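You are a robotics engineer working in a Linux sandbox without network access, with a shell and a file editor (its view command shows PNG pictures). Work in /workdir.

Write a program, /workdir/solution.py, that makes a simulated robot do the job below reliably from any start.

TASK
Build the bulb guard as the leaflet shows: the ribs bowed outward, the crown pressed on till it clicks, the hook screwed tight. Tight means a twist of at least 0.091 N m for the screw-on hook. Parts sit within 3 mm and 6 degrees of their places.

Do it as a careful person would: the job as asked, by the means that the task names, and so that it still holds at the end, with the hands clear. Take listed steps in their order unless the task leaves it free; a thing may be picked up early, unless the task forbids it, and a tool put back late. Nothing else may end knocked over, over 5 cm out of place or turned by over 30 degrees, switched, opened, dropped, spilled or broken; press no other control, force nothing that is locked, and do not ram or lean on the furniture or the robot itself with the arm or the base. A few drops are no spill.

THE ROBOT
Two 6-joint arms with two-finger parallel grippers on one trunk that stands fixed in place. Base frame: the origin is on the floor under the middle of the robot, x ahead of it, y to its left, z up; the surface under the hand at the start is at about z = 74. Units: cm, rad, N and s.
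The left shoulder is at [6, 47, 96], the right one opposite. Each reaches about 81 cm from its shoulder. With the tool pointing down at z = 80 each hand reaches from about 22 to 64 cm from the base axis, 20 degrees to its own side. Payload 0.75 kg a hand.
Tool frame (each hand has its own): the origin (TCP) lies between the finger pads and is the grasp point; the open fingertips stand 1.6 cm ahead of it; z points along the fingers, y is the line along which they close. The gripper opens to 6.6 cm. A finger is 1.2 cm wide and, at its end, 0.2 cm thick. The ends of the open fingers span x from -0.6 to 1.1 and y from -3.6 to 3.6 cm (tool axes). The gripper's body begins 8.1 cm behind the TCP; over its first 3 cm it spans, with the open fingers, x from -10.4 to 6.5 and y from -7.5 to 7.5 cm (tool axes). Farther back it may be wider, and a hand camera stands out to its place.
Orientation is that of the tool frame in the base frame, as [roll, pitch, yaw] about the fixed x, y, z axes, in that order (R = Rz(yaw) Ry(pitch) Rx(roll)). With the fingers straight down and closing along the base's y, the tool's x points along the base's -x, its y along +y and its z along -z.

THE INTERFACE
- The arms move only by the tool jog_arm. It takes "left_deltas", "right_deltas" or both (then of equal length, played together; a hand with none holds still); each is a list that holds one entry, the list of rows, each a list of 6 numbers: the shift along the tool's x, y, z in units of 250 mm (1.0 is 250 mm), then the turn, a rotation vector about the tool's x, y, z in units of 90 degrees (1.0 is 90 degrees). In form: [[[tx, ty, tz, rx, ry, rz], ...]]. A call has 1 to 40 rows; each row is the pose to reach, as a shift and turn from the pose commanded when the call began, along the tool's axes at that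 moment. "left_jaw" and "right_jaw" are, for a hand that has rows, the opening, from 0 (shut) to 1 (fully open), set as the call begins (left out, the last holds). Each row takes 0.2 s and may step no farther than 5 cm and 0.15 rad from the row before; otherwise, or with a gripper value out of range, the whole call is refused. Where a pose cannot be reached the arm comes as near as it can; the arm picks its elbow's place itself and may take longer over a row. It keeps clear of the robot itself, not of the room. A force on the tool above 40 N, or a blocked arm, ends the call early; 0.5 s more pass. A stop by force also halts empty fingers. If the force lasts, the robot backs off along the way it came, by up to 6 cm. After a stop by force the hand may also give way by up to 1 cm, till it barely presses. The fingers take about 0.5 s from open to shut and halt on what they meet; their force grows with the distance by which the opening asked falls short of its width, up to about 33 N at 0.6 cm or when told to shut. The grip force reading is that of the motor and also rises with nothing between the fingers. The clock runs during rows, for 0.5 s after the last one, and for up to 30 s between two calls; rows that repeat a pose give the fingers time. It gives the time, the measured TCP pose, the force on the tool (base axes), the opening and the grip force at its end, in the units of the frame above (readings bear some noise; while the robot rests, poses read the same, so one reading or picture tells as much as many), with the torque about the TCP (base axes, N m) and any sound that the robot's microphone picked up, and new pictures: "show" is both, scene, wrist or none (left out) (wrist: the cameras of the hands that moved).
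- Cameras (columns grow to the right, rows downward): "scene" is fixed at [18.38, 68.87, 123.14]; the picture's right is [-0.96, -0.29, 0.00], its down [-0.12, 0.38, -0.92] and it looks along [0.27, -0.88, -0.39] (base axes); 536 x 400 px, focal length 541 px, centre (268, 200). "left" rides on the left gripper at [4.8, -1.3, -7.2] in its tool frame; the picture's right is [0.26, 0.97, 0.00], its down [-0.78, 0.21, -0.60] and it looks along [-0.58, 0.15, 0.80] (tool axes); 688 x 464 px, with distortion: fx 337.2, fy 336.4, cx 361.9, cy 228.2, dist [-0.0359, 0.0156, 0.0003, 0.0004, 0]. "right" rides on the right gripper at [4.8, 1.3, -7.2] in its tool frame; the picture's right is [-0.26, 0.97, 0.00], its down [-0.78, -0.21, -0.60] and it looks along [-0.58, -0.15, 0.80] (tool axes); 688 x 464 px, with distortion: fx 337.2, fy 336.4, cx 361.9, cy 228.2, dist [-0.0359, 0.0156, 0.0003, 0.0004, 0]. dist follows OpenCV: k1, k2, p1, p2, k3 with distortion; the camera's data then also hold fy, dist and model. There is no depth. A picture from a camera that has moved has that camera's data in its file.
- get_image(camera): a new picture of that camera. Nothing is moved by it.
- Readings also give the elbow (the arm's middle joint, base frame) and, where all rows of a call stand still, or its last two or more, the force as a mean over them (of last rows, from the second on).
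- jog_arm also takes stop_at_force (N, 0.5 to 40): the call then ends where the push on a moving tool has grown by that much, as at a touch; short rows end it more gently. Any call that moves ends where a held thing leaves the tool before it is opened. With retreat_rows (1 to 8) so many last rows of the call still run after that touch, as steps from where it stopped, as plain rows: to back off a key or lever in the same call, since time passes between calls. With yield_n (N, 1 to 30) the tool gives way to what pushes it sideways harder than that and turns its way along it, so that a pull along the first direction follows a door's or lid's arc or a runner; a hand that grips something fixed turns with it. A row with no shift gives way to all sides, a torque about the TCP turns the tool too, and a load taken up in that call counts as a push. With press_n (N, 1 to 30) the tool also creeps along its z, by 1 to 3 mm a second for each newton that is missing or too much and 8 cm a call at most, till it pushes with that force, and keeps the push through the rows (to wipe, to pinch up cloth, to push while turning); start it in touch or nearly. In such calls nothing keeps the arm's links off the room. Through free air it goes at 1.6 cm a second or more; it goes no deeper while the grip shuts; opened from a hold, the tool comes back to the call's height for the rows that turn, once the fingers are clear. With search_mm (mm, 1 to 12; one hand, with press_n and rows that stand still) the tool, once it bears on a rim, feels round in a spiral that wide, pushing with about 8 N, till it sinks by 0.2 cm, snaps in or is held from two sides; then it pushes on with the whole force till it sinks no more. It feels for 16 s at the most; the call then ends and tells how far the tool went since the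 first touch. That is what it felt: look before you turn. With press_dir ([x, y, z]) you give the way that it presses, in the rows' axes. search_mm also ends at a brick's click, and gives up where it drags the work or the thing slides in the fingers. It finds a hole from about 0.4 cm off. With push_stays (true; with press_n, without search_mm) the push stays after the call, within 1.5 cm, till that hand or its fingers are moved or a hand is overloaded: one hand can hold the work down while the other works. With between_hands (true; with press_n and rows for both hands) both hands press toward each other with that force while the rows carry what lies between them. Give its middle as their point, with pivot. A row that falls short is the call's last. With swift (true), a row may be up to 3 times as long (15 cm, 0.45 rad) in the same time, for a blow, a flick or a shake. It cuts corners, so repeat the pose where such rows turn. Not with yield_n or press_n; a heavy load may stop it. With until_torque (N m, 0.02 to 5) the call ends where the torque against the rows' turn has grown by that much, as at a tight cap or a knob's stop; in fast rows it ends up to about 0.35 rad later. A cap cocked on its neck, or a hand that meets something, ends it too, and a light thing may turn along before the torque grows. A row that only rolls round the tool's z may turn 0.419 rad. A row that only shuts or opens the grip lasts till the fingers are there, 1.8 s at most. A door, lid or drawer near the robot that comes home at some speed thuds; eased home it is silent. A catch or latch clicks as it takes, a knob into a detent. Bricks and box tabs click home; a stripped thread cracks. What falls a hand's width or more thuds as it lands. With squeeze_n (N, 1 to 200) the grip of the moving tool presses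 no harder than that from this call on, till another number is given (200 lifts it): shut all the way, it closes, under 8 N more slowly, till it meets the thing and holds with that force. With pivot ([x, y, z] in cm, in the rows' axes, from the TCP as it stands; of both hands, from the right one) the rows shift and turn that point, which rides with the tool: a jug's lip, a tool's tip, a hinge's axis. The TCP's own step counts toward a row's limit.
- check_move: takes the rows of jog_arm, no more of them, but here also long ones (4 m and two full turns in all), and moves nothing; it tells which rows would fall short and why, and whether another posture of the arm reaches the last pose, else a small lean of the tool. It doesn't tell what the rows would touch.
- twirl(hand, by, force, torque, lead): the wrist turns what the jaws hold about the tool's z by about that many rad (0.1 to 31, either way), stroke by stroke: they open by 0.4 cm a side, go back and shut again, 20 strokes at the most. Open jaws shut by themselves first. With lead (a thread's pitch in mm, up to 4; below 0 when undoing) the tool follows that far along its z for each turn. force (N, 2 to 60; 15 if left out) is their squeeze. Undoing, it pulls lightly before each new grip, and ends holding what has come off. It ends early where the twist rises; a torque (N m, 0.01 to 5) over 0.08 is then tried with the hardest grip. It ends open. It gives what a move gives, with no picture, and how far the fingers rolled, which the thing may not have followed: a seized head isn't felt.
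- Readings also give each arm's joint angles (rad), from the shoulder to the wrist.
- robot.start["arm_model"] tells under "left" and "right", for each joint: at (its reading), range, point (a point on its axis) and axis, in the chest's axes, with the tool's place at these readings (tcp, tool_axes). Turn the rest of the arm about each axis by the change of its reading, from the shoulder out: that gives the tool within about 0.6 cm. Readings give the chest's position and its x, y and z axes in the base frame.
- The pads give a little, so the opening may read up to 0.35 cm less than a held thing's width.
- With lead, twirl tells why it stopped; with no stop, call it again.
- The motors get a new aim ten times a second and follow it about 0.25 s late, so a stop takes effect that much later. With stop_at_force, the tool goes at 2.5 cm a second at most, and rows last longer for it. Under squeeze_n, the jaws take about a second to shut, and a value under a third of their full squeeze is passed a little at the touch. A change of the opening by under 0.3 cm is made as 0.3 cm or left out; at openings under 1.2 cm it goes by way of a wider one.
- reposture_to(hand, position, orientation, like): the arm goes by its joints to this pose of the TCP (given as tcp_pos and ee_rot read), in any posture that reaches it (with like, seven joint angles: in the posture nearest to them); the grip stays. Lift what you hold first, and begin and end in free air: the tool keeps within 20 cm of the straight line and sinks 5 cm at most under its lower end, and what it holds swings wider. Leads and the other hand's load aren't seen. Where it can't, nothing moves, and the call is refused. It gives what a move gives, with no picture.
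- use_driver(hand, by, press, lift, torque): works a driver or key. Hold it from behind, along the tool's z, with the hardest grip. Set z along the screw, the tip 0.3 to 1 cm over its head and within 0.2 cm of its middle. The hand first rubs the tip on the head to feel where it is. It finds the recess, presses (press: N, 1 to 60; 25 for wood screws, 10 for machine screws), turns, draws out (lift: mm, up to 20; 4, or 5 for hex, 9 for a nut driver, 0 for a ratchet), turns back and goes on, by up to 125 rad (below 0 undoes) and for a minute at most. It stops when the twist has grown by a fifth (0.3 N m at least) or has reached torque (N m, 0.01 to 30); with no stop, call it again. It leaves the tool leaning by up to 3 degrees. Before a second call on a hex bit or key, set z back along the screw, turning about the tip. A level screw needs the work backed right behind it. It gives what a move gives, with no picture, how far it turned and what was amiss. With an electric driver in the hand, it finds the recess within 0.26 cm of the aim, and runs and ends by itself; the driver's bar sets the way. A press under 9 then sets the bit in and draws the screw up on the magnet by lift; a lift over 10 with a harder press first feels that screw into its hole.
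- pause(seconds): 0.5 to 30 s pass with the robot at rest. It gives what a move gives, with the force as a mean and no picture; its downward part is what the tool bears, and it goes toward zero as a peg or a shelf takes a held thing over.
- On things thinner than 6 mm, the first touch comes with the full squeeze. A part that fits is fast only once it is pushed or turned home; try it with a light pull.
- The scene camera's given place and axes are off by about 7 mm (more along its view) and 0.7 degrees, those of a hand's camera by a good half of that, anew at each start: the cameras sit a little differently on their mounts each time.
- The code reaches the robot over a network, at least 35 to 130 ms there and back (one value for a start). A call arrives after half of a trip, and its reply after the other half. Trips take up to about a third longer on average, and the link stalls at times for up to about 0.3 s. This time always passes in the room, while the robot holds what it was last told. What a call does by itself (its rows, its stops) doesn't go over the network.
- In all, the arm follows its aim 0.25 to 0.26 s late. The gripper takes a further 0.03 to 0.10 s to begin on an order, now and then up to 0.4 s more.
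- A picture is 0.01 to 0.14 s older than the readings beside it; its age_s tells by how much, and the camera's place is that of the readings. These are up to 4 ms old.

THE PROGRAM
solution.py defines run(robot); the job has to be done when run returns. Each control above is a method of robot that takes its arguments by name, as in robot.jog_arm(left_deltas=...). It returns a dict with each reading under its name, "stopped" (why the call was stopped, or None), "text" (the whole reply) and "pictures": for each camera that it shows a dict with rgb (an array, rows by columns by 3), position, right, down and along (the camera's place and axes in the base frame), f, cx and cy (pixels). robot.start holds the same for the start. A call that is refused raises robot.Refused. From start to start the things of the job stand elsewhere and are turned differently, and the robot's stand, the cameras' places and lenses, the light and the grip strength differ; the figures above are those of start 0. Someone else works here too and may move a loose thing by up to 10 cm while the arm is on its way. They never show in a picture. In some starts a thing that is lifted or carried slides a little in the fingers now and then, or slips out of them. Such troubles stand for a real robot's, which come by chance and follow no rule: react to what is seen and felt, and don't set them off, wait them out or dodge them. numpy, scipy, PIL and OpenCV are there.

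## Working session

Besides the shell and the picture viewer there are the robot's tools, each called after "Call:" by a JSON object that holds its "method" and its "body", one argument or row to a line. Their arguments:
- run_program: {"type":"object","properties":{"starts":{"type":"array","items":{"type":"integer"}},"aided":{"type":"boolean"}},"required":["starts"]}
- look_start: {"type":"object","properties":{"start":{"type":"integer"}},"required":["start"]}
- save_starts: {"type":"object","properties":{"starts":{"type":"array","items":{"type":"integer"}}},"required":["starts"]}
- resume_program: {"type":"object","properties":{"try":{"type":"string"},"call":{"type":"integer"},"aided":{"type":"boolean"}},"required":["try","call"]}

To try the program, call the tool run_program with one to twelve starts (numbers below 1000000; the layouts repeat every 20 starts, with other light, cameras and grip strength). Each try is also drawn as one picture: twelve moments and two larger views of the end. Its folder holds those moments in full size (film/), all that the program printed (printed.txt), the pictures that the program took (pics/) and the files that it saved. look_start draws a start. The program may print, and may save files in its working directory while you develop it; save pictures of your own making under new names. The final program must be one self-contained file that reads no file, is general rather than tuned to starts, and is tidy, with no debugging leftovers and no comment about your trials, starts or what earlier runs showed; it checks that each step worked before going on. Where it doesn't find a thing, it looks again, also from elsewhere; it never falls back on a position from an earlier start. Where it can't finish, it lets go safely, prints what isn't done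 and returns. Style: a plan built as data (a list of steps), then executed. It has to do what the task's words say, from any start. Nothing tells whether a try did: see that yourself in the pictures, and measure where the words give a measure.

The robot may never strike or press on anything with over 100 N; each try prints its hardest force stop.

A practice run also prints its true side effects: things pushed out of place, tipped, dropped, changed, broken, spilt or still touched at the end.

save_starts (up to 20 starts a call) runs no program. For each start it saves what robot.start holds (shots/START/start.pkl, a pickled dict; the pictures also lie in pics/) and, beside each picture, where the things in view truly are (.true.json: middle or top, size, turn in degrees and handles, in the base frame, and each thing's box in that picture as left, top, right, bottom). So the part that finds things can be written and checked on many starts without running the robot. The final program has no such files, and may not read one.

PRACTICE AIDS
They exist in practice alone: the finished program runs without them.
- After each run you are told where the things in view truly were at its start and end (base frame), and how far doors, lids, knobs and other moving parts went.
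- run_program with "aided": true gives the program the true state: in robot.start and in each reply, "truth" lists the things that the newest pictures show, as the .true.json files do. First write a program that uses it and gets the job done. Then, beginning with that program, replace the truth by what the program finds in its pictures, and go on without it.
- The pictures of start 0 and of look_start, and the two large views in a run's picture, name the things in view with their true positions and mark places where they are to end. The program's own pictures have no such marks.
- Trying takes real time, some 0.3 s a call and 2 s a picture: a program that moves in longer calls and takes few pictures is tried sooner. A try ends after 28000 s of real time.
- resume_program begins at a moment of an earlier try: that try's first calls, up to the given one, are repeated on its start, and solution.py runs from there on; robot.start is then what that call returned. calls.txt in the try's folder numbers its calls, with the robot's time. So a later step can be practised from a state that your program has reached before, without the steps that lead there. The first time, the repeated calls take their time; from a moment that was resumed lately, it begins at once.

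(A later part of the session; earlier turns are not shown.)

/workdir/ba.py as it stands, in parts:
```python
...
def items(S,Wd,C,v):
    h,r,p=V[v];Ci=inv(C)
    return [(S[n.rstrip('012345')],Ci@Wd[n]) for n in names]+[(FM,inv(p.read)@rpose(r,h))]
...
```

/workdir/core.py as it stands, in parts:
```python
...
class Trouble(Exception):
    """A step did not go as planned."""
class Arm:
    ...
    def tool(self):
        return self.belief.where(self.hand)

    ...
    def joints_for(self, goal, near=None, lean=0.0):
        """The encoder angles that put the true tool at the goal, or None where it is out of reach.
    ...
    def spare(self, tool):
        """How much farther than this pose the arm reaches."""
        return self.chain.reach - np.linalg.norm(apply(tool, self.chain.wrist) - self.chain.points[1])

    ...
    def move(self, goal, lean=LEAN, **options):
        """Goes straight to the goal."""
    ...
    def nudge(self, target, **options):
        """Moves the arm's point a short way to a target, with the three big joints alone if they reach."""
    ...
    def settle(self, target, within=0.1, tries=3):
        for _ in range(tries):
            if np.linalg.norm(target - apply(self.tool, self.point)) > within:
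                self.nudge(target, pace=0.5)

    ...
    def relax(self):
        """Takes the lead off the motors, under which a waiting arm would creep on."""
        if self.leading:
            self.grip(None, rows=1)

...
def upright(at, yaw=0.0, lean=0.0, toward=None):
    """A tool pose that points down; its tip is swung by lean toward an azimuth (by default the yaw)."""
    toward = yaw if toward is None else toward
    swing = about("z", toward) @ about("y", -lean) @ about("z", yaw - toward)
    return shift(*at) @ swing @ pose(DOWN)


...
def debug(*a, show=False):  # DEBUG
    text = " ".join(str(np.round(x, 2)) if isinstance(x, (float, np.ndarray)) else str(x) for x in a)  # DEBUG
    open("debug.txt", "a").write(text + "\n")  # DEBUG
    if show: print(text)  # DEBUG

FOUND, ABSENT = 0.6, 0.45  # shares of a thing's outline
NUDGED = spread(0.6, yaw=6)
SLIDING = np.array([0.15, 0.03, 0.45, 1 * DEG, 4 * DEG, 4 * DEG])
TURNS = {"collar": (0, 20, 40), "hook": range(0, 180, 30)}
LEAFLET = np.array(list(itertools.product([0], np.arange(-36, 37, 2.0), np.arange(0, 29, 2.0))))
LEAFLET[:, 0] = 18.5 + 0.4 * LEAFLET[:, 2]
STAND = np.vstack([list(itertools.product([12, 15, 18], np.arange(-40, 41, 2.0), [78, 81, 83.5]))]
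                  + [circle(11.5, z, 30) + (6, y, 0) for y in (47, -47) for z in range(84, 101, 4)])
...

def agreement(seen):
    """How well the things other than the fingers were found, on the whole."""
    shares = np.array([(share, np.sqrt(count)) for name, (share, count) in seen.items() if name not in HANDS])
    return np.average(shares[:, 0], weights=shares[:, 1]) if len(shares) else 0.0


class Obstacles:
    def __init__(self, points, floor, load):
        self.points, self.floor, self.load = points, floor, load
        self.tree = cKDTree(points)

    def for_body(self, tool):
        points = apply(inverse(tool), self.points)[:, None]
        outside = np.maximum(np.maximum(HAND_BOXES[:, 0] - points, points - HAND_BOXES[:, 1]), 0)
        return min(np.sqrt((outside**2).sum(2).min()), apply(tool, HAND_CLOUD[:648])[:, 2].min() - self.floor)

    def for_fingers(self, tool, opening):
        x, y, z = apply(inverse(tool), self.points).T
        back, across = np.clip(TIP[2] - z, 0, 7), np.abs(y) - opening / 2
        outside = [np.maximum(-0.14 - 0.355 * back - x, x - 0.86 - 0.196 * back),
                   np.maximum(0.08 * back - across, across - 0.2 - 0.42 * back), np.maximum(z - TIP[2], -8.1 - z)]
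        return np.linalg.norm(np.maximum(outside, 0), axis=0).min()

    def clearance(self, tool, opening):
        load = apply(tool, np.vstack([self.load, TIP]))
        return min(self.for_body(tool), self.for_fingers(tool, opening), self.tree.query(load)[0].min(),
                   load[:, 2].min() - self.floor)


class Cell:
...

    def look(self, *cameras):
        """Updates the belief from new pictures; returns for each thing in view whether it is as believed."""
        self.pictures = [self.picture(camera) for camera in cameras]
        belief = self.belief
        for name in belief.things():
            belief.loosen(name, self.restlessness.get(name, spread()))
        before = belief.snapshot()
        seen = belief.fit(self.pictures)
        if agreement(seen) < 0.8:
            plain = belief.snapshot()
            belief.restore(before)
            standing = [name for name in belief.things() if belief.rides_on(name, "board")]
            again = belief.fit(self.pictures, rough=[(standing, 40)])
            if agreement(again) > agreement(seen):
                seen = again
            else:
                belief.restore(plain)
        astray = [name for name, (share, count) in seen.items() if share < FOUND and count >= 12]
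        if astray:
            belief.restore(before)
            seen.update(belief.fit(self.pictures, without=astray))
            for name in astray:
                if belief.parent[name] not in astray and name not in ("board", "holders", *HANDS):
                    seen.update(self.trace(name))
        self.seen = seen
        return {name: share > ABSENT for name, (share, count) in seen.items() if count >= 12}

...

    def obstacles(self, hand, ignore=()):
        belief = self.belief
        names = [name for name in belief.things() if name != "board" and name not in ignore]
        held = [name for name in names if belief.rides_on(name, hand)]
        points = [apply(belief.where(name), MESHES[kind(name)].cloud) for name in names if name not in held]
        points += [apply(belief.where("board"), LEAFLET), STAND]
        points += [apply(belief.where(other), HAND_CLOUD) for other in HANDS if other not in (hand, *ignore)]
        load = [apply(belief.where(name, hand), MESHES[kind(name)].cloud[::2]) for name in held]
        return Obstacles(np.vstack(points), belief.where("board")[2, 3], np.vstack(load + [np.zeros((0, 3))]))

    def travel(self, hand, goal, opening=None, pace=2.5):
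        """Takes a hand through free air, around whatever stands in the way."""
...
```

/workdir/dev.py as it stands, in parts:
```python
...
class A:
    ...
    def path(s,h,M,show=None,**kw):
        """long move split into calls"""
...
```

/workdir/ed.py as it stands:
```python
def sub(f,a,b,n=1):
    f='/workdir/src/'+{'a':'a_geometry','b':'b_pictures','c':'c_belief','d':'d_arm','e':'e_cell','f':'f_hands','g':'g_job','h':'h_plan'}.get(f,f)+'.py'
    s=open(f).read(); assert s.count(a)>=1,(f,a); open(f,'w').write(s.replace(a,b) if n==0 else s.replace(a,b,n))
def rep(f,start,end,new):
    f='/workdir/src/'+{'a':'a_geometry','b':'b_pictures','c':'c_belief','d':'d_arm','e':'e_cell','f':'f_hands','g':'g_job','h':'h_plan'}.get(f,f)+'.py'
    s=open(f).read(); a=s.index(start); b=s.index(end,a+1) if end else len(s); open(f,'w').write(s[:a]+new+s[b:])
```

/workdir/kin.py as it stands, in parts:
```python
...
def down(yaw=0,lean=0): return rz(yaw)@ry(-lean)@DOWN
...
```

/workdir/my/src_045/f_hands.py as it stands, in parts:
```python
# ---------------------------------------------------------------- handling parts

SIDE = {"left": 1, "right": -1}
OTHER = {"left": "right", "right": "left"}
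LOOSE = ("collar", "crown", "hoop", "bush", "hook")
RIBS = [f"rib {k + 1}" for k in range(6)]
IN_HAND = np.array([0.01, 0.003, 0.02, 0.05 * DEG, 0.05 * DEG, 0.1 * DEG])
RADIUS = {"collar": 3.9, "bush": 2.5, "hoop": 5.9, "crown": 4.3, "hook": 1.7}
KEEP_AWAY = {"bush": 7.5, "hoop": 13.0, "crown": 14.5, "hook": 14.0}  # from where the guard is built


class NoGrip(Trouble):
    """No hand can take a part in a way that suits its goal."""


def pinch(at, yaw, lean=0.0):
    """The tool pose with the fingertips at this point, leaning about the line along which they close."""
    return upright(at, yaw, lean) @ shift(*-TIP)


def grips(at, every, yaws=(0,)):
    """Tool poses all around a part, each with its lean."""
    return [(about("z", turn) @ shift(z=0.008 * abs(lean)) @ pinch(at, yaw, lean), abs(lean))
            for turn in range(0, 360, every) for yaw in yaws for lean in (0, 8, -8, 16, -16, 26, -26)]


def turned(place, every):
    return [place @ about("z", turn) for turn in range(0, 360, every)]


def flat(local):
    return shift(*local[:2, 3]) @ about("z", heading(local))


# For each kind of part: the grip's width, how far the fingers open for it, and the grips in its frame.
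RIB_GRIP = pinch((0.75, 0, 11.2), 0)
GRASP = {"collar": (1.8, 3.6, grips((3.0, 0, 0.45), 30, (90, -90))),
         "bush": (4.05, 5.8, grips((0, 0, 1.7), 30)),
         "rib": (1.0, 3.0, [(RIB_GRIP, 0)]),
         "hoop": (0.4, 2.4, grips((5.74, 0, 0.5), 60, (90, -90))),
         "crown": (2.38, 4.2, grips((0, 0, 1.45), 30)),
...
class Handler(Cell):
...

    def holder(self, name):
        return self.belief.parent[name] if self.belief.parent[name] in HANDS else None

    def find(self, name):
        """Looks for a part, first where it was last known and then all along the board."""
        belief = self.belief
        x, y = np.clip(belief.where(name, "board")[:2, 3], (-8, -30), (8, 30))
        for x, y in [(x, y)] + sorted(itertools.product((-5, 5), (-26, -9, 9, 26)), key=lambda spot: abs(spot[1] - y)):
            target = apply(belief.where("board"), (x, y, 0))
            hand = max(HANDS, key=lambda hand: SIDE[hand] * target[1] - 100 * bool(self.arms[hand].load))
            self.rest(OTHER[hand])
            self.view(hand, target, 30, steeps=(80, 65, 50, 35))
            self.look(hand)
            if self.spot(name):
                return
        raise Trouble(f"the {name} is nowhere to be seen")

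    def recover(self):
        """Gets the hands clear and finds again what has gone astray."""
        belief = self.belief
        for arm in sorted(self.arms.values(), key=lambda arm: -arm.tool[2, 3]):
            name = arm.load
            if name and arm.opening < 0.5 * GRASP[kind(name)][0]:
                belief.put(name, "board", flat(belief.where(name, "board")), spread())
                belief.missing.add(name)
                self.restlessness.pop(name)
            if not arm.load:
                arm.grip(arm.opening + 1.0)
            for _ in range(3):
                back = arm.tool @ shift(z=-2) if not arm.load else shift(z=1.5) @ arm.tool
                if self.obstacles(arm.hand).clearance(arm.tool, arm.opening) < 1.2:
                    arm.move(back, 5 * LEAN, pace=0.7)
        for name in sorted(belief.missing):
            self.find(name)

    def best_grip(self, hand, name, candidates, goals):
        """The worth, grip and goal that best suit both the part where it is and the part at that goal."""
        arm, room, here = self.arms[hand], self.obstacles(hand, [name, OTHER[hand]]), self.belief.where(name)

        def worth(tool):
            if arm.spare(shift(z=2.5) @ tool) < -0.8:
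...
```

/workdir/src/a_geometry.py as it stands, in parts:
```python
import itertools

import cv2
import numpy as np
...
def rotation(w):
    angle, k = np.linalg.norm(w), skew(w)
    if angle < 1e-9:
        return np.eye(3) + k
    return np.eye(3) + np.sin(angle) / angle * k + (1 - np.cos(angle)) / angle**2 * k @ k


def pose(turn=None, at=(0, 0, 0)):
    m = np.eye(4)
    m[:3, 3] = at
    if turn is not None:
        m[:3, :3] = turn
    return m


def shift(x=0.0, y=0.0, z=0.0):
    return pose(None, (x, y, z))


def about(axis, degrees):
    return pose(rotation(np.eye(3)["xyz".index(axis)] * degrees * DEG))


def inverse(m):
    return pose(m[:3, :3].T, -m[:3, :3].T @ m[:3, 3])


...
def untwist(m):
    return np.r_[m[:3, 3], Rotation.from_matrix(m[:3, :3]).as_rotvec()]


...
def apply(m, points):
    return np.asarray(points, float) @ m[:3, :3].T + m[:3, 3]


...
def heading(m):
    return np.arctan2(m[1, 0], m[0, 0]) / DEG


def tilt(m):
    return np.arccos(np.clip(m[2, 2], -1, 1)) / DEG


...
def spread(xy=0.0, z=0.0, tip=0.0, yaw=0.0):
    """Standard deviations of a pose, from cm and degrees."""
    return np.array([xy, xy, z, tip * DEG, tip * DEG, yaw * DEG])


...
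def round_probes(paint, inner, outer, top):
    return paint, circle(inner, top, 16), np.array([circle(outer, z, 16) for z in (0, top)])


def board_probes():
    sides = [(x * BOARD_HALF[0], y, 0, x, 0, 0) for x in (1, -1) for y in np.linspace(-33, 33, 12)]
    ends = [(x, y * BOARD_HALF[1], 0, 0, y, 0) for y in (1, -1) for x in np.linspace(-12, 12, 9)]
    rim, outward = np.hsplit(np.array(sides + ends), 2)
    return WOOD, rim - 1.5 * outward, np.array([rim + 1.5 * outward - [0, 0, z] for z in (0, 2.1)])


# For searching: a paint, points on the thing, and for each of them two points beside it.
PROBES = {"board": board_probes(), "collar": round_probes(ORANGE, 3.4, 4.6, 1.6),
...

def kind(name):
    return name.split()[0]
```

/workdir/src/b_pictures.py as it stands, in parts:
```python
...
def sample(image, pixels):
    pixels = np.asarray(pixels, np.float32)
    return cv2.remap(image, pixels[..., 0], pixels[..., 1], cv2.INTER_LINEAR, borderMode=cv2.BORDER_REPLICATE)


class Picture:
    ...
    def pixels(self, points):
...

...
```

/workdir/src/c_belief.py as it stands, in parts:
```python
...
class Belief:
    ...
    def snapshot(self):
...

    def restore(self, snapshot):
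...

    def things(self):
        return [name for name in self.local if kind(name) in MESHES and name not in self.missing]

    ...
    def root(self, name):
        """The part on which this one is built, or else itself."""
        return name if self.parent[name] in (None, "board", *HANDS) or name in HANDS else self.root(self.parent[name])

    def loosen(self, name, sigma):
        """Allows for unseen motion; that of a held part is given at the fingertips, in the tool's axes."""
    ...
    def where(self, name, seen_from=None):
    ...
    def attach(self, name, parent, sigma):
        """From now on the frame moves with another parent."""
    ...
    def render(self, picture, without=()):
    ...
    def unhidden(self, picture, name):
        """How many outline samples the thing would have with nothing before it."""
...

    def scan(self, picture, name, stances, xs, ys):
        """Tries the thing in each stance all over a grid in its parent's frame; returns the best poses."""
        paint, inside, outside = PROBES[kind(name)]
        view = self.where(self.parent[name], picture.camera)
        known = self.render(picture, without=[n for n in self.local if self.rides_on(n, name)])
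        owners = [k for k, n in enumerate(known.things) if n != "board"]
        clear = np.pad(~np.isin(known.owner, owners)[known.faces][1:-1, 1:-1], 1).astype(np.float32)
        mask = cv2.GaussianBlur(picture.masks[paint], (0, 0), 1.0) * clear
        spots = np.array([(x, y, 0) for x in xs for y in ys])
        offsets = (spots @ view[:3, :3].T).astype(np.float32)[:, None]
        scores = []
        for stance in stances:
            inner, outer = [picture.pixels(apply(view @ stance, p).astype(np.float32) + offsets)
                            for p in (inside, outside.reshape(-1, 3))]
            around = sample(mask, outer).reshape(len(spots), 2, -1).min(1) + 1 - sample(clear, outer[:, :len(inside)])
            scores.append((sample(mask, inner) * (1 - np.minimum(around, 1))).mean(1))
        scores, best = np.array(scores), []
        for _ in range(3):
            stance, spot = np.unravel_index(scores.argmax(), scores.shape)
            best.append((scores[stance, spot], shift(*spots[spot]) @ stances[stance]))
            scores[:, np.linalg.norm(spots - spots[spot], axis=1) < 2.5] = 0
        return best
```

```bash
cd /workdir; cat > /tmp/e2.py <<'EOF'
import sys; sys.path.insert(0,'/workdir')
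from ed import *
sub('a','import itertools\n','import itertools\nfrom collections import namedtuple\n')
sub('a','''def kind(name):''','''def kind(name):''')
rep('a','# For searching: a paint','def kind(name)','''def rib_probes():
    heights = np.linspace(0.6, 13.2, 12)
    line = np.c_[np.interp(heights, *np.transpose(RIB_LINE)[::-1]), 0 * heights, heights]
    return GREY, line, np.array([line + (1.1, 1.1, 0), line - (1.1, 1.1, 0)])


def fallen_hook_probes():
    line = np.array([(0, 0, 0.3), (0, 0, 0.8), (0, 0, 1.8)] * 2 + [(x, 0, z) for x, z in HOOK_LINE[:16:3]])
    outward = np.array([(0, 0, -1)] * 6 + [(x / 1.42, 0, (z - 3.82) / 1.42) for x, z in HOOK_LINE[:16:3]])
    return BLACK, line, np.array([line + outward * (1.2, 0, 1.2), line + outward * (1.2, 0, 2.4)])


# For searching: a paint, points on the thing, and for each of them two points beside it.
PROBES = {"board": board_probes(), "collar": round_probes(ORANGE, 3.4, 4.6, 1.6),
          "bush": round_probes(BLACK, 1.85, 3.1, 2.0), "hoop": round_probes(ORANGE, 5.74, 6.7, 1.0),
          "crown": round_probes(ORANGE, 3.7, 5.0, 1.25), "hook": round_probes(BLACK, 0.8, 2.0, 1.2),
          "fallen rib": rib_probes(), "fallen hook": fallen_hook_probes()}


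''')
sub('c','''        return [name for name in self.local if kind(name) in MESHES and name not in self.missing]''',
'''        return [name for name in self.local if kind(name) in MESHES and not {name, self.root(name)} & self.missing]''')
sub('c','''        return name if self.parent[name] in (None, "board", *HANDS) or name in HANDS else self.root(self.parent[name])''',
'''        return self.root(self.parent[name]) if self.parent[name] in ("collar", "crown") else name''')
rep('c','    def scan(self',None,'''    def scan(self, picture, probes, frame, stances, xs, ys):
        """Tries probes in each stance all over a grid in this frame; returns the best scores and poses."""
        paint, inside, outside = probes
        view, known = self.where(frame, picture.camera), self.render(picture)
        owners = [k for k, name in enumerate(known.things) if name != "board"]
        clear = np.pad(~np.isin(known.owner, owners)[known.faces][1:-1, 1:-1], 1).astype(np.float32)
        mask = cv2.GaussianBlur(picture.masks[paint], (0, 0), 1.0) * clear
        spots = np.array([(x, y, 0) for x in xs for y in ys])
        spots = spots[np.r_[True, (np.abs(picture.pixels(apply(view, spots[1:])) / picture.size - 0.5) < 0.7).all(1)]]
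        offsets = (spots @ view[:3, :3].T).astype(np.float32)[:, None]
        scores = []
        for stance in stances:
            inner, outer = [picture.pixels(apply(view @ stance, p).astype(np.float32) + offsets)
                            for p in (inside, outside.reshape(-1, 3))]
            around = sample(mask, outer).reshape(len(spots), 2, -1).min(1) + 1 - sample(clear, outer[:, :len(inside)])
            scores.append((sample(mask, inner) * (1 - np.minimum(around, 1))).mean(1))
        scores, best = np.array(scores), []
        for _ in range(3):
            stance, spot = np.unravel_index(scores.argmax(), scores.shape)
            best.append((scores[stance, spot], shift(*spots[spot]) @ stances[stance]))
            scores[:, np.linalg.norm(spots - spots[spot], axis=1) < 2.5] = 0
        return best
''')

rep('e','FOUND, ABSENT','LEAFLET = ','''FOUND, ABSENT = 0.6, 0.45  # shares of a thing's outline
NUDGED, TUMBLED = spread(0.6, yaw=6), spread(0.6, 0.6, 6, 6)
SLIDING = np.array([0.15, 0.03, 0.45, 1 * DEG, 4 * DEG, 4 * DEG])
TURNS = {"collar": range(0, 360, 20), "hook": range(0, 360, 30)}
FALLEN = {"rib": [shift(z=0.5) @ about("x", side) @ shift(-1.2, 0, -7) for side in (90, -90)],
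          "hook": [shift(z=1.25) @ about("x", 103) @ about("z", side) @ shift(z=-1.1) for side in (0, 180)]}
''')
rep('e','def agreement(seen)','class Obstacles','''def agreement(seen, names=None):
    """How well these things, by default all but the fingers, were found on the whole."""
    names = set(seen) - set(HANDS) if names is None else set(seen) & set(names)
    shares = np.array([(seen[name][0], np.sqrt(seen[name][1])) for name in names])
    return np.average(shares[:, 0], weights=shares[:, 1]) if names else 0.0


''')
rep('e','    def look(self','    def obstacles(','''    def holder(self, name):
        return self.belief.parent[name] if self.belief.parent[name] in HANDS else None

    def look(self, *cameras):
        """Updates the belief from new pictures; returns for each thing in view whether it is as believed."""
        for arm in self.arms.values():
            arm.relax()
        self.pictures = [self.picture(camera) for camera in cameras]
        belief = self.belief
        for name in belief.things():
            belief.loosen(name, self.restlessness.get(name, spread()))
        before = belief.snapshot()
        seen = belief.fit(self.pictures)
        if agreement(seen) < 0.8:
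            plain = belief.snapshot()
            belief.restore(before)
            again = belief.fit(self.pictures, rough=[(belief.family("board"), 40)])
            if agreement(again) > agreement(seen):
                seen = again
            else:
                belief.restore(plain)
        astray = [name for name, (share, count) in seen.items() if share < FOUND and count >= 12]
        if astray:
            belief.restore(before)
            seen.update(belief.fit(self.pictures, without=astray))
        for root in sorted({belief.root(name) for name in astray} - {"board", "holders", *HANDS}):
            if agreement(seen, belief.family(root)) < 0.7:
                seen.update(self.trace(root, seen))
        for name in astray:
            if kind(name) == "rib" and belief.parent[name] == "collar" and seen[name][0] < FOUND:
                seen.update(self.trace(name, seen))
        self.seen = seen
        return {name: agreement(seen, [name] if name in HANDS else belief.family(name)) > ABSENT
                for name, (_, count) in seen.items() if count >= 12}

    def guesses(self, name):
        """Where a part may have got to, each with its doubt and the pixels to search; and in which pictures."""
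        local, hand = self.belief.local[name], self.holder(name)
        own = [picture for picture in self.pictures if kind(picture.camera) == hand]
        turns = (0, 20, -20, 40, -40) if name in TURNS else (0,)
        if own:
            return [(shift(*TIP) @ about("y", tip) @ shift(*-TIP) @ shift(z=0.3) @ local @ about("z", turn), SLIDING, 26)
                    for tip in (0, 8, -8, 17, -17, 27, -27) for turn in turns], own
        if kind(name) == "rib" and not hand and tilt(local) < 20:
            return [(local @ about("y", tip), spread(0.03, 0.03, 2, 2), 4) for tip in (0, 3, -3, 6, -6)], self.pictures
        sigma = TUMBLED if hand or tilt(local) > 5 else NUDGED + 2 * self.restlessness.get(name, spread())
        return [(local @ about("z", turn), scale * sigma, span)
                for turn in turns[:3] for scale, span in ((0.4, 10), (1, 24), (2, 50))], self.pictures

    def trace(self, name, seen):
        """Looks for a part near where it was believed: nudged where it stands, or slid in the fingers."""
        belief = self.belief
        before, family, (guesses, pictures) = belief.snapshot(), belief.family(name), self.guesses(name)
        best = (max(FOUND + 0.1, agreement(seen, family) + 0.1), {}, before)
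        local = belief.local[name]  # DEBUG
        for guess, sigma, span in guesses:
            belief.local[name] = guess
            belief.loosen(name, sigma)
            seen = belief.fit(pictures, rough=[(family, span)])
            if agreement(seen, family) > best[0] and sum(seen[other][1] for other in family if other in seen) >= 12:
                best = (agreement(seen, family), {other: seen[other] for other in family if other in seen},
                        belief.snapshot())
            belief.restore(before)
            if best[0] > 0.85:
                break
        belief.restore(best[2])
        debug("trace", name, self.holder(name), bool(best[1]), round(best[0], 2), untwist(inverse(local) @ belief.local[name]) / spread(1, 1, 1, 1), "call", self.n, show=bool(self.holder(name)))  # DEBUG
        return best[1]

    def which(self, name, parent, poses, sigma, least=FOUND, span=None):
        """Which of these poses the newest pictures show a part in, if any; the belief then holds it."""
        belief = self.belief
        before = belief.snapshot()
        best = (least, None, before)
        for number, local in enumerate(poses):
            belief.put(name, parent, local, sigma)
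            family = belief.family(name)
            seen = belief.fit(self.pictures, rough=[(family, span)] if span else ())
            shown = sum(seen[other][1] for other in family if other in seen)
            if agreement(seen, family) > best[0] and shown >= 0.5 * belief.unhidden(self.pictures[0], name):
                best = (agreement(seen, family), number, belief.snapshot())
            belief.restore(before)
        belief.restore(best[2])
        return best[1]

    def spot(self, name, anyhow=False):
        """Searches the newest picture for a part that stands on the board; anyhow, also propped up or fallen."""
        belief, picture = self.belief, self.pictures[0]
        grid = [np.arange(-half - 2, half + 2, 0.4) for half in BOARD_HALF]
        belief.missing.add(name)
        if name in PROBES:
            top = next((part for part in ("crown", "hoop") if part in belief.local and belief.root(part) == name), name)
            raised = shift(z=belief.where(top, name)[2, 3]) if top != name else np.eye(4)
            for score, place in belief.scan(picture, PROBES[top], "board", [raised], *grid):
                poses = [place @ inverse(raised) @ about("z", turn) for turn in TURNS.get(name, [0])]
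                for sigma in ([spread(0.5, yaw=15 * (name in TURNS))] + [2 * TUMBLED] * anyhow) * bool(score > 0.4):
                    if self.which(name, "board", poses, sigma, 0.8, 10) is not None:
                        return True
        if anyhow and kind(name) in FALLEN:
            stances = [about("z", turn) @ stance for stance in FALLEN[kind(name)] for turn in range(0, 360, 6)]
            for score, place in belief.scan(picture, PROBES["fallen " + kind(name)], "board", stances, *grid):
                poses = [place @ shift(1.2 * (name != "hook")) @ about("z", turn) @ shift(-1.2 * (name != "hook"))
                         for turn in range(0, 360, 45)]
                if score > 0.3 and self.which(name, "board", poses, TUMBLED, 0.75, 10) is not None:
                    return True
        return False

''')
EOF
python3 /tmp/e2.py
python3 - <<'EOF'
s='''# ---------------------------------------------------------------- handling parts

SIDE = {"left": 1, "right": -1}
OTHER = {"left": "right", "right": "left"}
LOOSE = ("collar", "crown", "hoop", "bush", "hook")
RIBS = [f"rib {k + 1}" for k in range(6)]
IN_HAND = np.array([0.01, 0.003, 0.02, 0.05 * DEG, 0.05 * DEG, 0.1 * DEG])
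GRIPPED = np.array([0.1, 0.2, 0.05, 2 * DEG, 1 * DEG, 2 * DEG])
RADIUS = {"collar": 3.9, "bush": 2.5, "hoop": 5.9, "crown": 4.3, "hook": 1.7, "rib": 0.0}
KEEP_AWAY = {"bush": 7.5, "hoop": 13.0, "crown": 14.5, "hook": 14.0}  # from where the guard is built


class NoGrip(Trouble):
    """No hand can take a part in a way that suits its goal."""


def pinch(at, yaw, lean=0.0):
    """The tool pose with the fingertips at this point, leaning about the line along which they close."""
    return upright(at, yaw, lean) @ shift(*-TIP)


def grips(at, every, yaws=(0,)):
    """Tool poses all around a part, each with its lean."""
    return [(about("z", turn) @ shift(z=0.008 * abs(lean)) @ pinch(at, yaw, lean), abs(lean))
            for turn in range(0, 360, every) for yaw in yaws for lean in (0, 8, -8, 16, -16, 26, -26)]


def side_grips(points, every, slants):
    """Tool poses all around a part's length, slanted by so much from its axis."""
    return [(shift(*at) @ about("z", turn) @ about("y", slant) @ pinch((0, 0, -0.25), yaw), abs(slant - slants[0]))
            for at in points for turn in range(0, 360, every) for slant in slants for yaw in (0, 180)]


def turned(place, every):
    return [place @ about("z", turn) for turn in range(0, 360, every)]


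def flat(local):
    return shift(*local[:2, 3]) @ about("z", heading(local))


# What the opening may read in a hold, how far the fingers open for it, and the grips in the part's frame.
Grasp = namedtuple("Grasp", "narrowest widest opening grips")
RIB_GRIP = pinch((0.75, 0, 11.2), 0)
GRASP = {"collar": Grasp(1.45, 1.95, 3.6, grips((3.0, 0, 0.45), 30, (90, -90))),
         "bush": Grasp(3.65, 4.2, 5.8, grips((0, 0, 1.7), 30)),
         "rib": Grasp(0.65, 1.15, 3.0, [(RIB_GRIP, 0)]),
         "hoop": Grasp(0.12, 0.55, 2.4, grips((5.74, 0, 0.5), 60, (90, -90))),
         "crown": Grasp(2.0, 2.5, 4.2, grips((0, 0, 1.45), 30)),
         "hook": Grasp(2.15, 2.7, 4.6, grips((-0.24, 0, 0.22), 180)),
         "fallen rib": Grasp(0.2, 1.15, 2.4, side_grips([(2.2, 0, 8.1), (0, 0, 1.5)], 90, (90, 75, 105, 60, 120))),
         "fallen hook": Grasp(2.15, 2.7, 4.4, side_grips([(0, 0, 0.6)], 15, (58, 52, 64)))}


class Handler(Cell):
    """Finds parts, picks them up and sets them down."""

    def __init__(self, robot):
        super().__init__(robot)
        self.site = np.eye(4)
        self.haunts = {}  # for each part, the places from or to which it has been carried

    def rest(self, hand):
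        goal = upright((26, 28 * SIDE[hand], self.belief.where("board")[2, 3] + 27), -25 * SIDE[hand])
        if not self.arms[hand].load and np.linalg.norm(self.arms[hand].tool[:3, 3] - goal[:3, 3]) > 4:
            self.travel(hand, goal)

    def view(self, hand, target, distance, steeps=(80, 65, 50), sides=(0, 30, -30, 60, -60)):
        """Brings a free hand's camera to where it sees this point ahead of its fingertips."""
        arm, room = self.arms[hand], self.obstacles(hand)
        aim = self.mounts[hand] @ about("x", 17)
        outward = np.arctan2(*(target - arm.chain.points[0])[1::-1]) / DEG
        for steep, side in itertools.product(steeps, sides):
            camera = shift(*target) @ about("z", outward + side - 90) @ about("x", -90 - steep) @ shift(z=-distance)
            goal = camera @ about("z", 180) @ inverse(aim)
            if room.clearance(goal, FULL_OPENING) > 3 and arm.joints_for(goal) is not None:
                self.travel(hand, goal, FULL_OPENING)
                return True
        return False

    def lose(self, name, why):
        self.belief.missing.add(name)
        raise Trouble(f"the {name} {why}")

    def find(self, name):
        """Looks for a part, first where it was last known and then all along the board."""
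        belief = self.belief
        near = np.clip(belief.where(name, "board")[:2, 3], (-8, -30), (8, 30)) if name in belief.local else (0, 0)
        spots = sorted(itertools.product((-7, 7), (-28, -10, 10, 28)), key=lambda spot: abs(spot[1] - near[1]))
        for number, (x, y) in enumerate([near, near] + spots):
            target = apply(belief.where("board"), (x, y, 2))
            free = sorted((hand for hand in HANDS if not self.arms[hand].load), key=lambda hand: -SIDE[hand] * target[1])
            hand = free[-1] if number == 1 and abs(target[1]) < 12 else free[0]
            self.rest(OTHER[hand])
            if self.view(hand, target, 36, *[((62, 50, 75, 35), (0, 30, -30, 60)), ((75, 62, 50), (50, -50, 0))][number % 2]):
                self.look(hand)
                if any(self.which(name, parent, [local], spread(0.15, 0.3, 3, 3), 0.75, 8) is not None
                       for parent, local in self.haunts.get(name, {}).items()) or self.spot(name, anyhow=True):
                    debug("found", name, belief.parent[name], belief.local[name][:3, 3], tilt(belief.local[name]), "view", number, show=True)  # DEBUG
                    return
        raise Trouble(f"the {name} is nowhere to be seen")

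    def back_off(self, arm):
        """Opens a hand unless it carries a part, and draws it away from what it is close to."""
        name = arm.load
        if name:
            arm.grip(0.0)
        if name and arm.opening < 0.12:
            self.disown(name)
        if not arm.load:
            arm.grip(arm.opening + 1.0)
        for _ in range(3):
            if self.obstacles(arm.hand).clearance(arm.tool, arm.opening) < 1.2:
                arm.move(shift(z=1.5) @ arm.tool if arm.load else arm.tool @ shift(z=-2), 5 * LEAN, pace=0.7)

    def disown(self, name):
        self.belief.put(name, "board", flat(self.belief.where(name, "board")), spread())
        self.belief.missing.add(name)
        self.restlessness.pop(name, None)

    def recover(self):
        """Gets the hands clear and finds again what has gone astray."""
        belief = self.belief
        if "board" not in belief.things():
            return
        for arm in sorted(self.arms.values(), key=lambda arm: -arm.tool[2, 3]):
            self.back_off(arm)
            name = arm.load
            if name and (not self.look(arm.hand).get(name, True) or tilt(belief.local[name]) < 140):
                self.shed(name)
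        if "collar" in belief.things() and not self.holder("collar"):
            belief.put("collar", "board", flat(belief.local["collar"]), spread(0.3, yaw=3))
        for name in sorted(belief.missing, key=lambda name: name != "collar"):
            self.find(name)

    def has_fallen(self, name):
        return kind(name) in FALLEN and not self.holder(name) and tilt(self.belief.where(name)) > 45

    def grasp(self, name):
        return GRASP["fallen " * bool(self.has_fallen(name)) + kind(name)]

    def best_grip(self, hand, name, candidates, goals):
        """The worth, grip and goal that best suit both the part where it is and the part at that goal."""
        arm, room, here = self.arms[hand], self.obstacles(hand, [name, OTHER[hand]]), self.belief.where(name)

        def worth(tool):
            if arm.spare(shift(z=2.5) @ tool) < -0.8 or tool[2, 2] > -0.5:
                return -np.inf
            body = min(room.for_body(shift(z=z) @ tool) for z in (0, 3))
            fingers = room.for_fingers(tool, self.grasp(name).opening)
            q = arm.joints_for(shift(z=2.5) @ tool, lean=LEAN) if body > 0.8 and fingers > 0.15 else None
            if q is None:
                return -np.inf
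            return min(body, 4) + 3 * min(fingers, 1) + min(arm.room(q), 2 * arm.spare(tool) - 1, 2.5) - 0.3 * abs(q[5])

        ranked = sorted(((0 if self.holder(name) else worth(here @ grip) - lean / 8), k)
                        for k, (grip, lean) in enumerate(candidates))
        best = (-np.inf, None, None)
        for at_start, k in ranked[::-1]:
            if at_start + 8.5 <= best[0] or np.isinf(at_start):
                break
            for goal in goals:
                total = at_start + worth(goal @ candidates[k][0])
                if total > best[0]:
                    best = (total, candidates[k][0], goal)
        return best

    def take(self, name, goals, most_lean=90):
        """Picks a part up with the hand and grip that suit one of its goals best; returns hand and goal."""
        belief, hand = self.belief, self.holder(name)
        if hand:
            options = {hand: self.best_grip(hand, name, [(belief.where(hand, name), 0)], goals)}
        else:
            candidates = [(grip, lean) for grip, lean in self.grasp(name).grips if lean <= most_lean]
            options = {hand: self.best_grip(hand, name, candidates, goals) for hand in HANDS}
        hand = max(options, key=lambda hand: options[hand][0])
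        _, grip, goal = options[hand]
        if grip is None:
            raise NoGrip(f"no hand has a grip on the {name}")
        if not self.holder(name):
            self.rest(OTHER[hand])
            self.close_on(hand, name, grip)
            self.haunts.setdefault(name, {}).setdefault(belief.parent[name], belief.local[name])
            belief.attach(name, hand, GRIPPED)
            self.restlessness[name] = IN_HAND
            self.arms[hand].move(shift(z=2.5) @ self.arms[hand].tool, 2 * LEAN, pace=0.7)
            self.look(hand)
        return hand, goal

    def fetch(self, name, goals, most_lean=90):
        """Takes a part; one that lies awkwardly is first set down at a better place."""
        if self.has_fallen(name):
            self.park(name)
        try:
            return self.take(name, goals, most_lean)
        except NoGrip:
            self.park(name)
            return self.take(name, goals, most_lean)

    def close_on(self, hand, name, grip):
        """Comes down on a part, looking on the way, and shuts the fingers on it."""
        arm, belief, grasp = self.arms[hand], self.belief, self.grasp(name)
        hover = max(z for z in (2.5, 4.0, 6.0) if z == 2.5 or arm.spare(shift(z=z) @ belief.where(name) @ grip) > 1)
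        for height in (hover, 2.4, 0.0):
            goal = shift(z=height) @ belief.where(name) @ grip
            if height == hover:
                self.travel(hand, goal, grasp.opening)
            else:
                arm.move(goal, pace=1.0)
                arm.settle(apply(goal, TIP), 0.15)
            if not self.look(hand).get(name, height == 0):
                if self.holder(name):
                    raise Trouble(f"the {hand} camera does not see the {name} in the other hand")
                self.lose(name, "is not where it was")
        arm.settle(apply(belief.where(name) @ grip, TIP), 0.15)
        arm.grip(0.0, rows=5)
        if not grasp.narrowest < arm.opening < grasp.widest:
            raise Trouble(f"the {hand} hand did not get the {name} (opening {arm.opening} cm)")

    def hand_over(self, name):
        """Holds a rib up, so that the other hand can take it by its top."""
        belief, giver = self.belief, self.arms[self.holder(name)]
        taker, held = self.arms[OTHER[giver.hand]], belief.where(giver.hand, name)
        room = self.obstacles(giver.hand, [taker.hand])

        def worth(place):
            given = giver.joints_for(place @ held)
            taken = None if given is None else taker.joints_for(shift(z=6) @ place @ RIB_GRIP)
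            if taken is None:
                return -np.inf
            return min(giver.room(given), taker.room(taken), room.clearance(place @ held, 3), 4) - abs(given[3])

        height = belief.where("board")[2, 3] + 12
        place = max((shift(x, y * SIDE[giver.hand], height) @ about("z", turn)
                     for x in (27, 33) for y in (-6, 6, 12) for turn in range(0, 360, 20)), key=worth)
        self.travel(giver.hand, place @ held)
        self.look(giver.hand)
        belief.loosen(giver.hand, spread(0.5, 0.5, 1, 1))
        self.close_on(taker.hand, name, RIB_GRIP)
        belief.attach(name, taker.hand, GRIPPED)
        giver.grip(2.6)
        giver.move(giver.tool @ shift(z=-5), pace=1.0)
        self.rest(giver.hand)
        self.look(taker.hand)

    def bring(self, name, onto, seat, heights, cameras=()):
        """Brings a held part to these heights over its seat on another thing, looking at each of them."""
        belief, hand = self.belief, self.holder(name)
        arm = self.arms[hand]
        if onto != "board":
            self.haunts[name][onto] = seat
        for height in heights:
            goal = shift(z=height) @ belief.where(onto) @ seat @ belief.where(hand, name)
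            if np.linalg.norm(untwist(inverse(arm.tool) @ goal) * (1, 1, 1, 10, 10, 10)) > 3.8:
                self.travel(hand, goal)
            else:
                arm.move(goal, pace=1.0)
                arm.settle(apply(goal, arm.point))
            self.check(name, onto, cameras)

    def check(self, name, onto, cameras):
        """Looks whether a held part, and what it is to go on, are as believed."""
        seen, base = self.look(self.holder(name), *cameras), self.belief.root(onto)
        if not seen.get(name, True):
            raise Trouble(f"the {name} has shifted in the fingers")
        if base != "board" and not seen.get(base, True):
            self.lose(base, "is not where it was")

    def sink(self, name, onto, seat, depth, attempts, is_home, mouth=lambda: 0, cameras=()):
        """Touches a held part down lightly around an opening, so far over its seat, till it is home."""
        belief, hand = self.belief, self.holder(name)
        arm = self.arms[hand]

        def place(x, y, z):
            return belief.where(onto) @ seat @ shift(x, y, z)

        def offset():
            return (inverse(seat) @ belief.where(name, onto))[:3, 3]

        # An arm that is held up by what it touches slides away from its shoulder.
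        outward = (place(0, 0, 0)[:3, 3] - arm.chain.points[1]) @ place(0, 0, 0)[:3, :2]
        slides, stalls = [0.15 * outward / np.linalg.norm(outward)], 0
        for attempt in attempts:
            reached = min(offset()[2], depth)
            if reached < depth - 0.3 and stalls < 2:
                aim, stalls = np.zeros(2), stalls + 1
                arm.move(place(0, 0, reached - 0.3) @ belief.where(hand, name), pace=0.2, free=False)
            else:
                around = 0.02 * np.sqrt(attempt) * np.array([np.cos(2.4 * attempt), np.sin(2.4 * attempt)])
                aim, stalls, reached = mouth() + around - 0.6 * np.mean(slides, 0), 0, depth
                arm.move(place(*aim, depth + 0.4) @ belief.where(hand, name), pace=0.5, free=False)
                arm.settle(place(*aim, depth + 0.3)[:3, 3])
            first = aim  # DEBUG
            while reached > -0.1:
                arm.nudge(place(*aim, max(reached - 0.35, -0.2))[:3, 3], pace=0.2, free=False)
                if offset()[2] > reached - 0.15:
                    break
                reached = offset()[2]
                aim = aim * (reached > depth - 0.3)
            landed = offset()  # DEBUG
            self.check(name, onto, cameras)
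            debug("sink", name, hand, attempt, "aim", first, "landed", landed, "seen", offset(), "tilt", untwist(inverse(seat) @ belief.where(name, onto))[3:] / DEG, "mouth", mouth(), "call", self.n)  # DEBUG
            if is_home(offset()):
                return True
            if offset()[2] > depth - 0.3:
                slides.append(np.clip(offset()[:2] - aim, -0.3, 0.3))
        return False

    def let_go(self, name, parent, local, sigma, opening):
        """Opens the hand on a part that now rests at this pose, draws back and looks whether it does."""
        belief, hand = self.belief, self.holder(name)
        arm = self.arms[hand]
        arm.grip(opening)
        self.restlessness.pop(name)
        belief.put(name, parent, local, sigma)
        top = max(apply(belief.where(other), MESHES[kind(other)].cloud)[:, 2].max()
                  for other in belief.family(belief.root(name)))
        arm.move(shift(z=max(top + 1.0 - apply(arm.tool, TIP)[2], 3.0)) @ arm.tool, 4 * LEAN, pace=1.0)
        if not self.look(hand).get(name, False):
            self.lose(name, "is not where it was let go")

    def put_down(self, name, goal):
        """Stands a held part on the board."""
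        arm, belief = self.arms[self.holder(name)], self.belief
        seat = inverse(belief.where("board")) @ goal
        self.bring(name, "board", seat, (2.4, 0.6))
        arm.nudge((belief.where("board") @ seat)[:3, 3] - (0, 0, 0.2), pace=0.3, free=False)
        self.let_go(name, "board", flat(belief.where(name, "board")), spread(0.15, yaw=2), arm.opening + 1.6)

    def free_spot(self, name, hands, height=9.0):
        """A place on the board for a part: near it, free, and within easy reach of one of these hands."""
        belief, radius = self.belief, RADIUS[kind(name)]
        board, here = belief.where("board"), belief.where(name, "board")[:2, 3]
        others = np.vstack([apply(belief.where(other, "board"), MESHES[kind(other)].cloud)
                            for other in belief.things() if other not in (name, "board")])
        low, tall = cKDTree(others[:, :2]), cKDTree(np.vstack([others[others[:, 2] > 8, :2], [[99, 99]]]))

        def worth(spot):
            reach = max(self.arms[hand].spare(board @ upright((*spot, height))) for hand in hands)
            margins = (low.query(spot)[0] - radius - 2, tall.query(spot)[0] - (8 if radius else 4), reach - 1.5,
                       np.linalg.norm(spot - self.site[:2, 3]) - KEEP_AWAY.get(name, 0), 1.5)
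            return min(margins) - 0.03 * np.linalg.norm(spot - here)

        spots = itertools.product(*[np.arange(radius + 3 - half, half - radius - 3) for half in BOARD_HALF])
        return board @ shift(*max(np.array(list(spots)), key=worth))

    def park(self, name):
        """Moves a part to a free place on the board; one that has fallen over is stood up there."""
        stance, place = np.eye(4), self.belief.where(name)
        if self.has_fallen(name):
            axis = np.cross(place[:3, 2], (0, 0, 1))
            stance = pose(rotation(axis / np.linalg.norm(axis) * (tilt(place) - 18) * DEG) @ place[:3, :3], (0, 0, 0.5))
        spot = self.free_spot(name, [self.holder(name)] if self.holder(name) else HANDS)
        self.put_down(name, self.take(name, [goal @ stance for goal in turned(spot, 30)])[1])

    def shed(self, name):
        """Lets a part go just over a free place, however it hangs in the fingers."""
        belief, hand = self.belief, self.holder(name)
        arm, place = self.arms[hand], belief.where(name)
        lowest = apply(place, MESHES[kind(name)].cloud)[:, 2].min()
        step = self.free_spot(name, [hand], arm.tool[2, 3] - lowest + 3)[:3, 3] - (*place[:2, 3], lowest)
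        self.travel(hand, shift(*step) @ shift(z=2.5) @ arm.tool)
        arm.move(shift(z=-2.1) @ arm.tool, pace=0.4, free=False)
        arm.grip(arm.opening + 1.6)
        self.disown(name)
        arm.move(shift(z=6) @ arm.tool, 5 * LEAN, pace=1.0)
'''
open('/workdir/src/f_hands.py','w').write(s)
EOF
```

```text
(no output)
```

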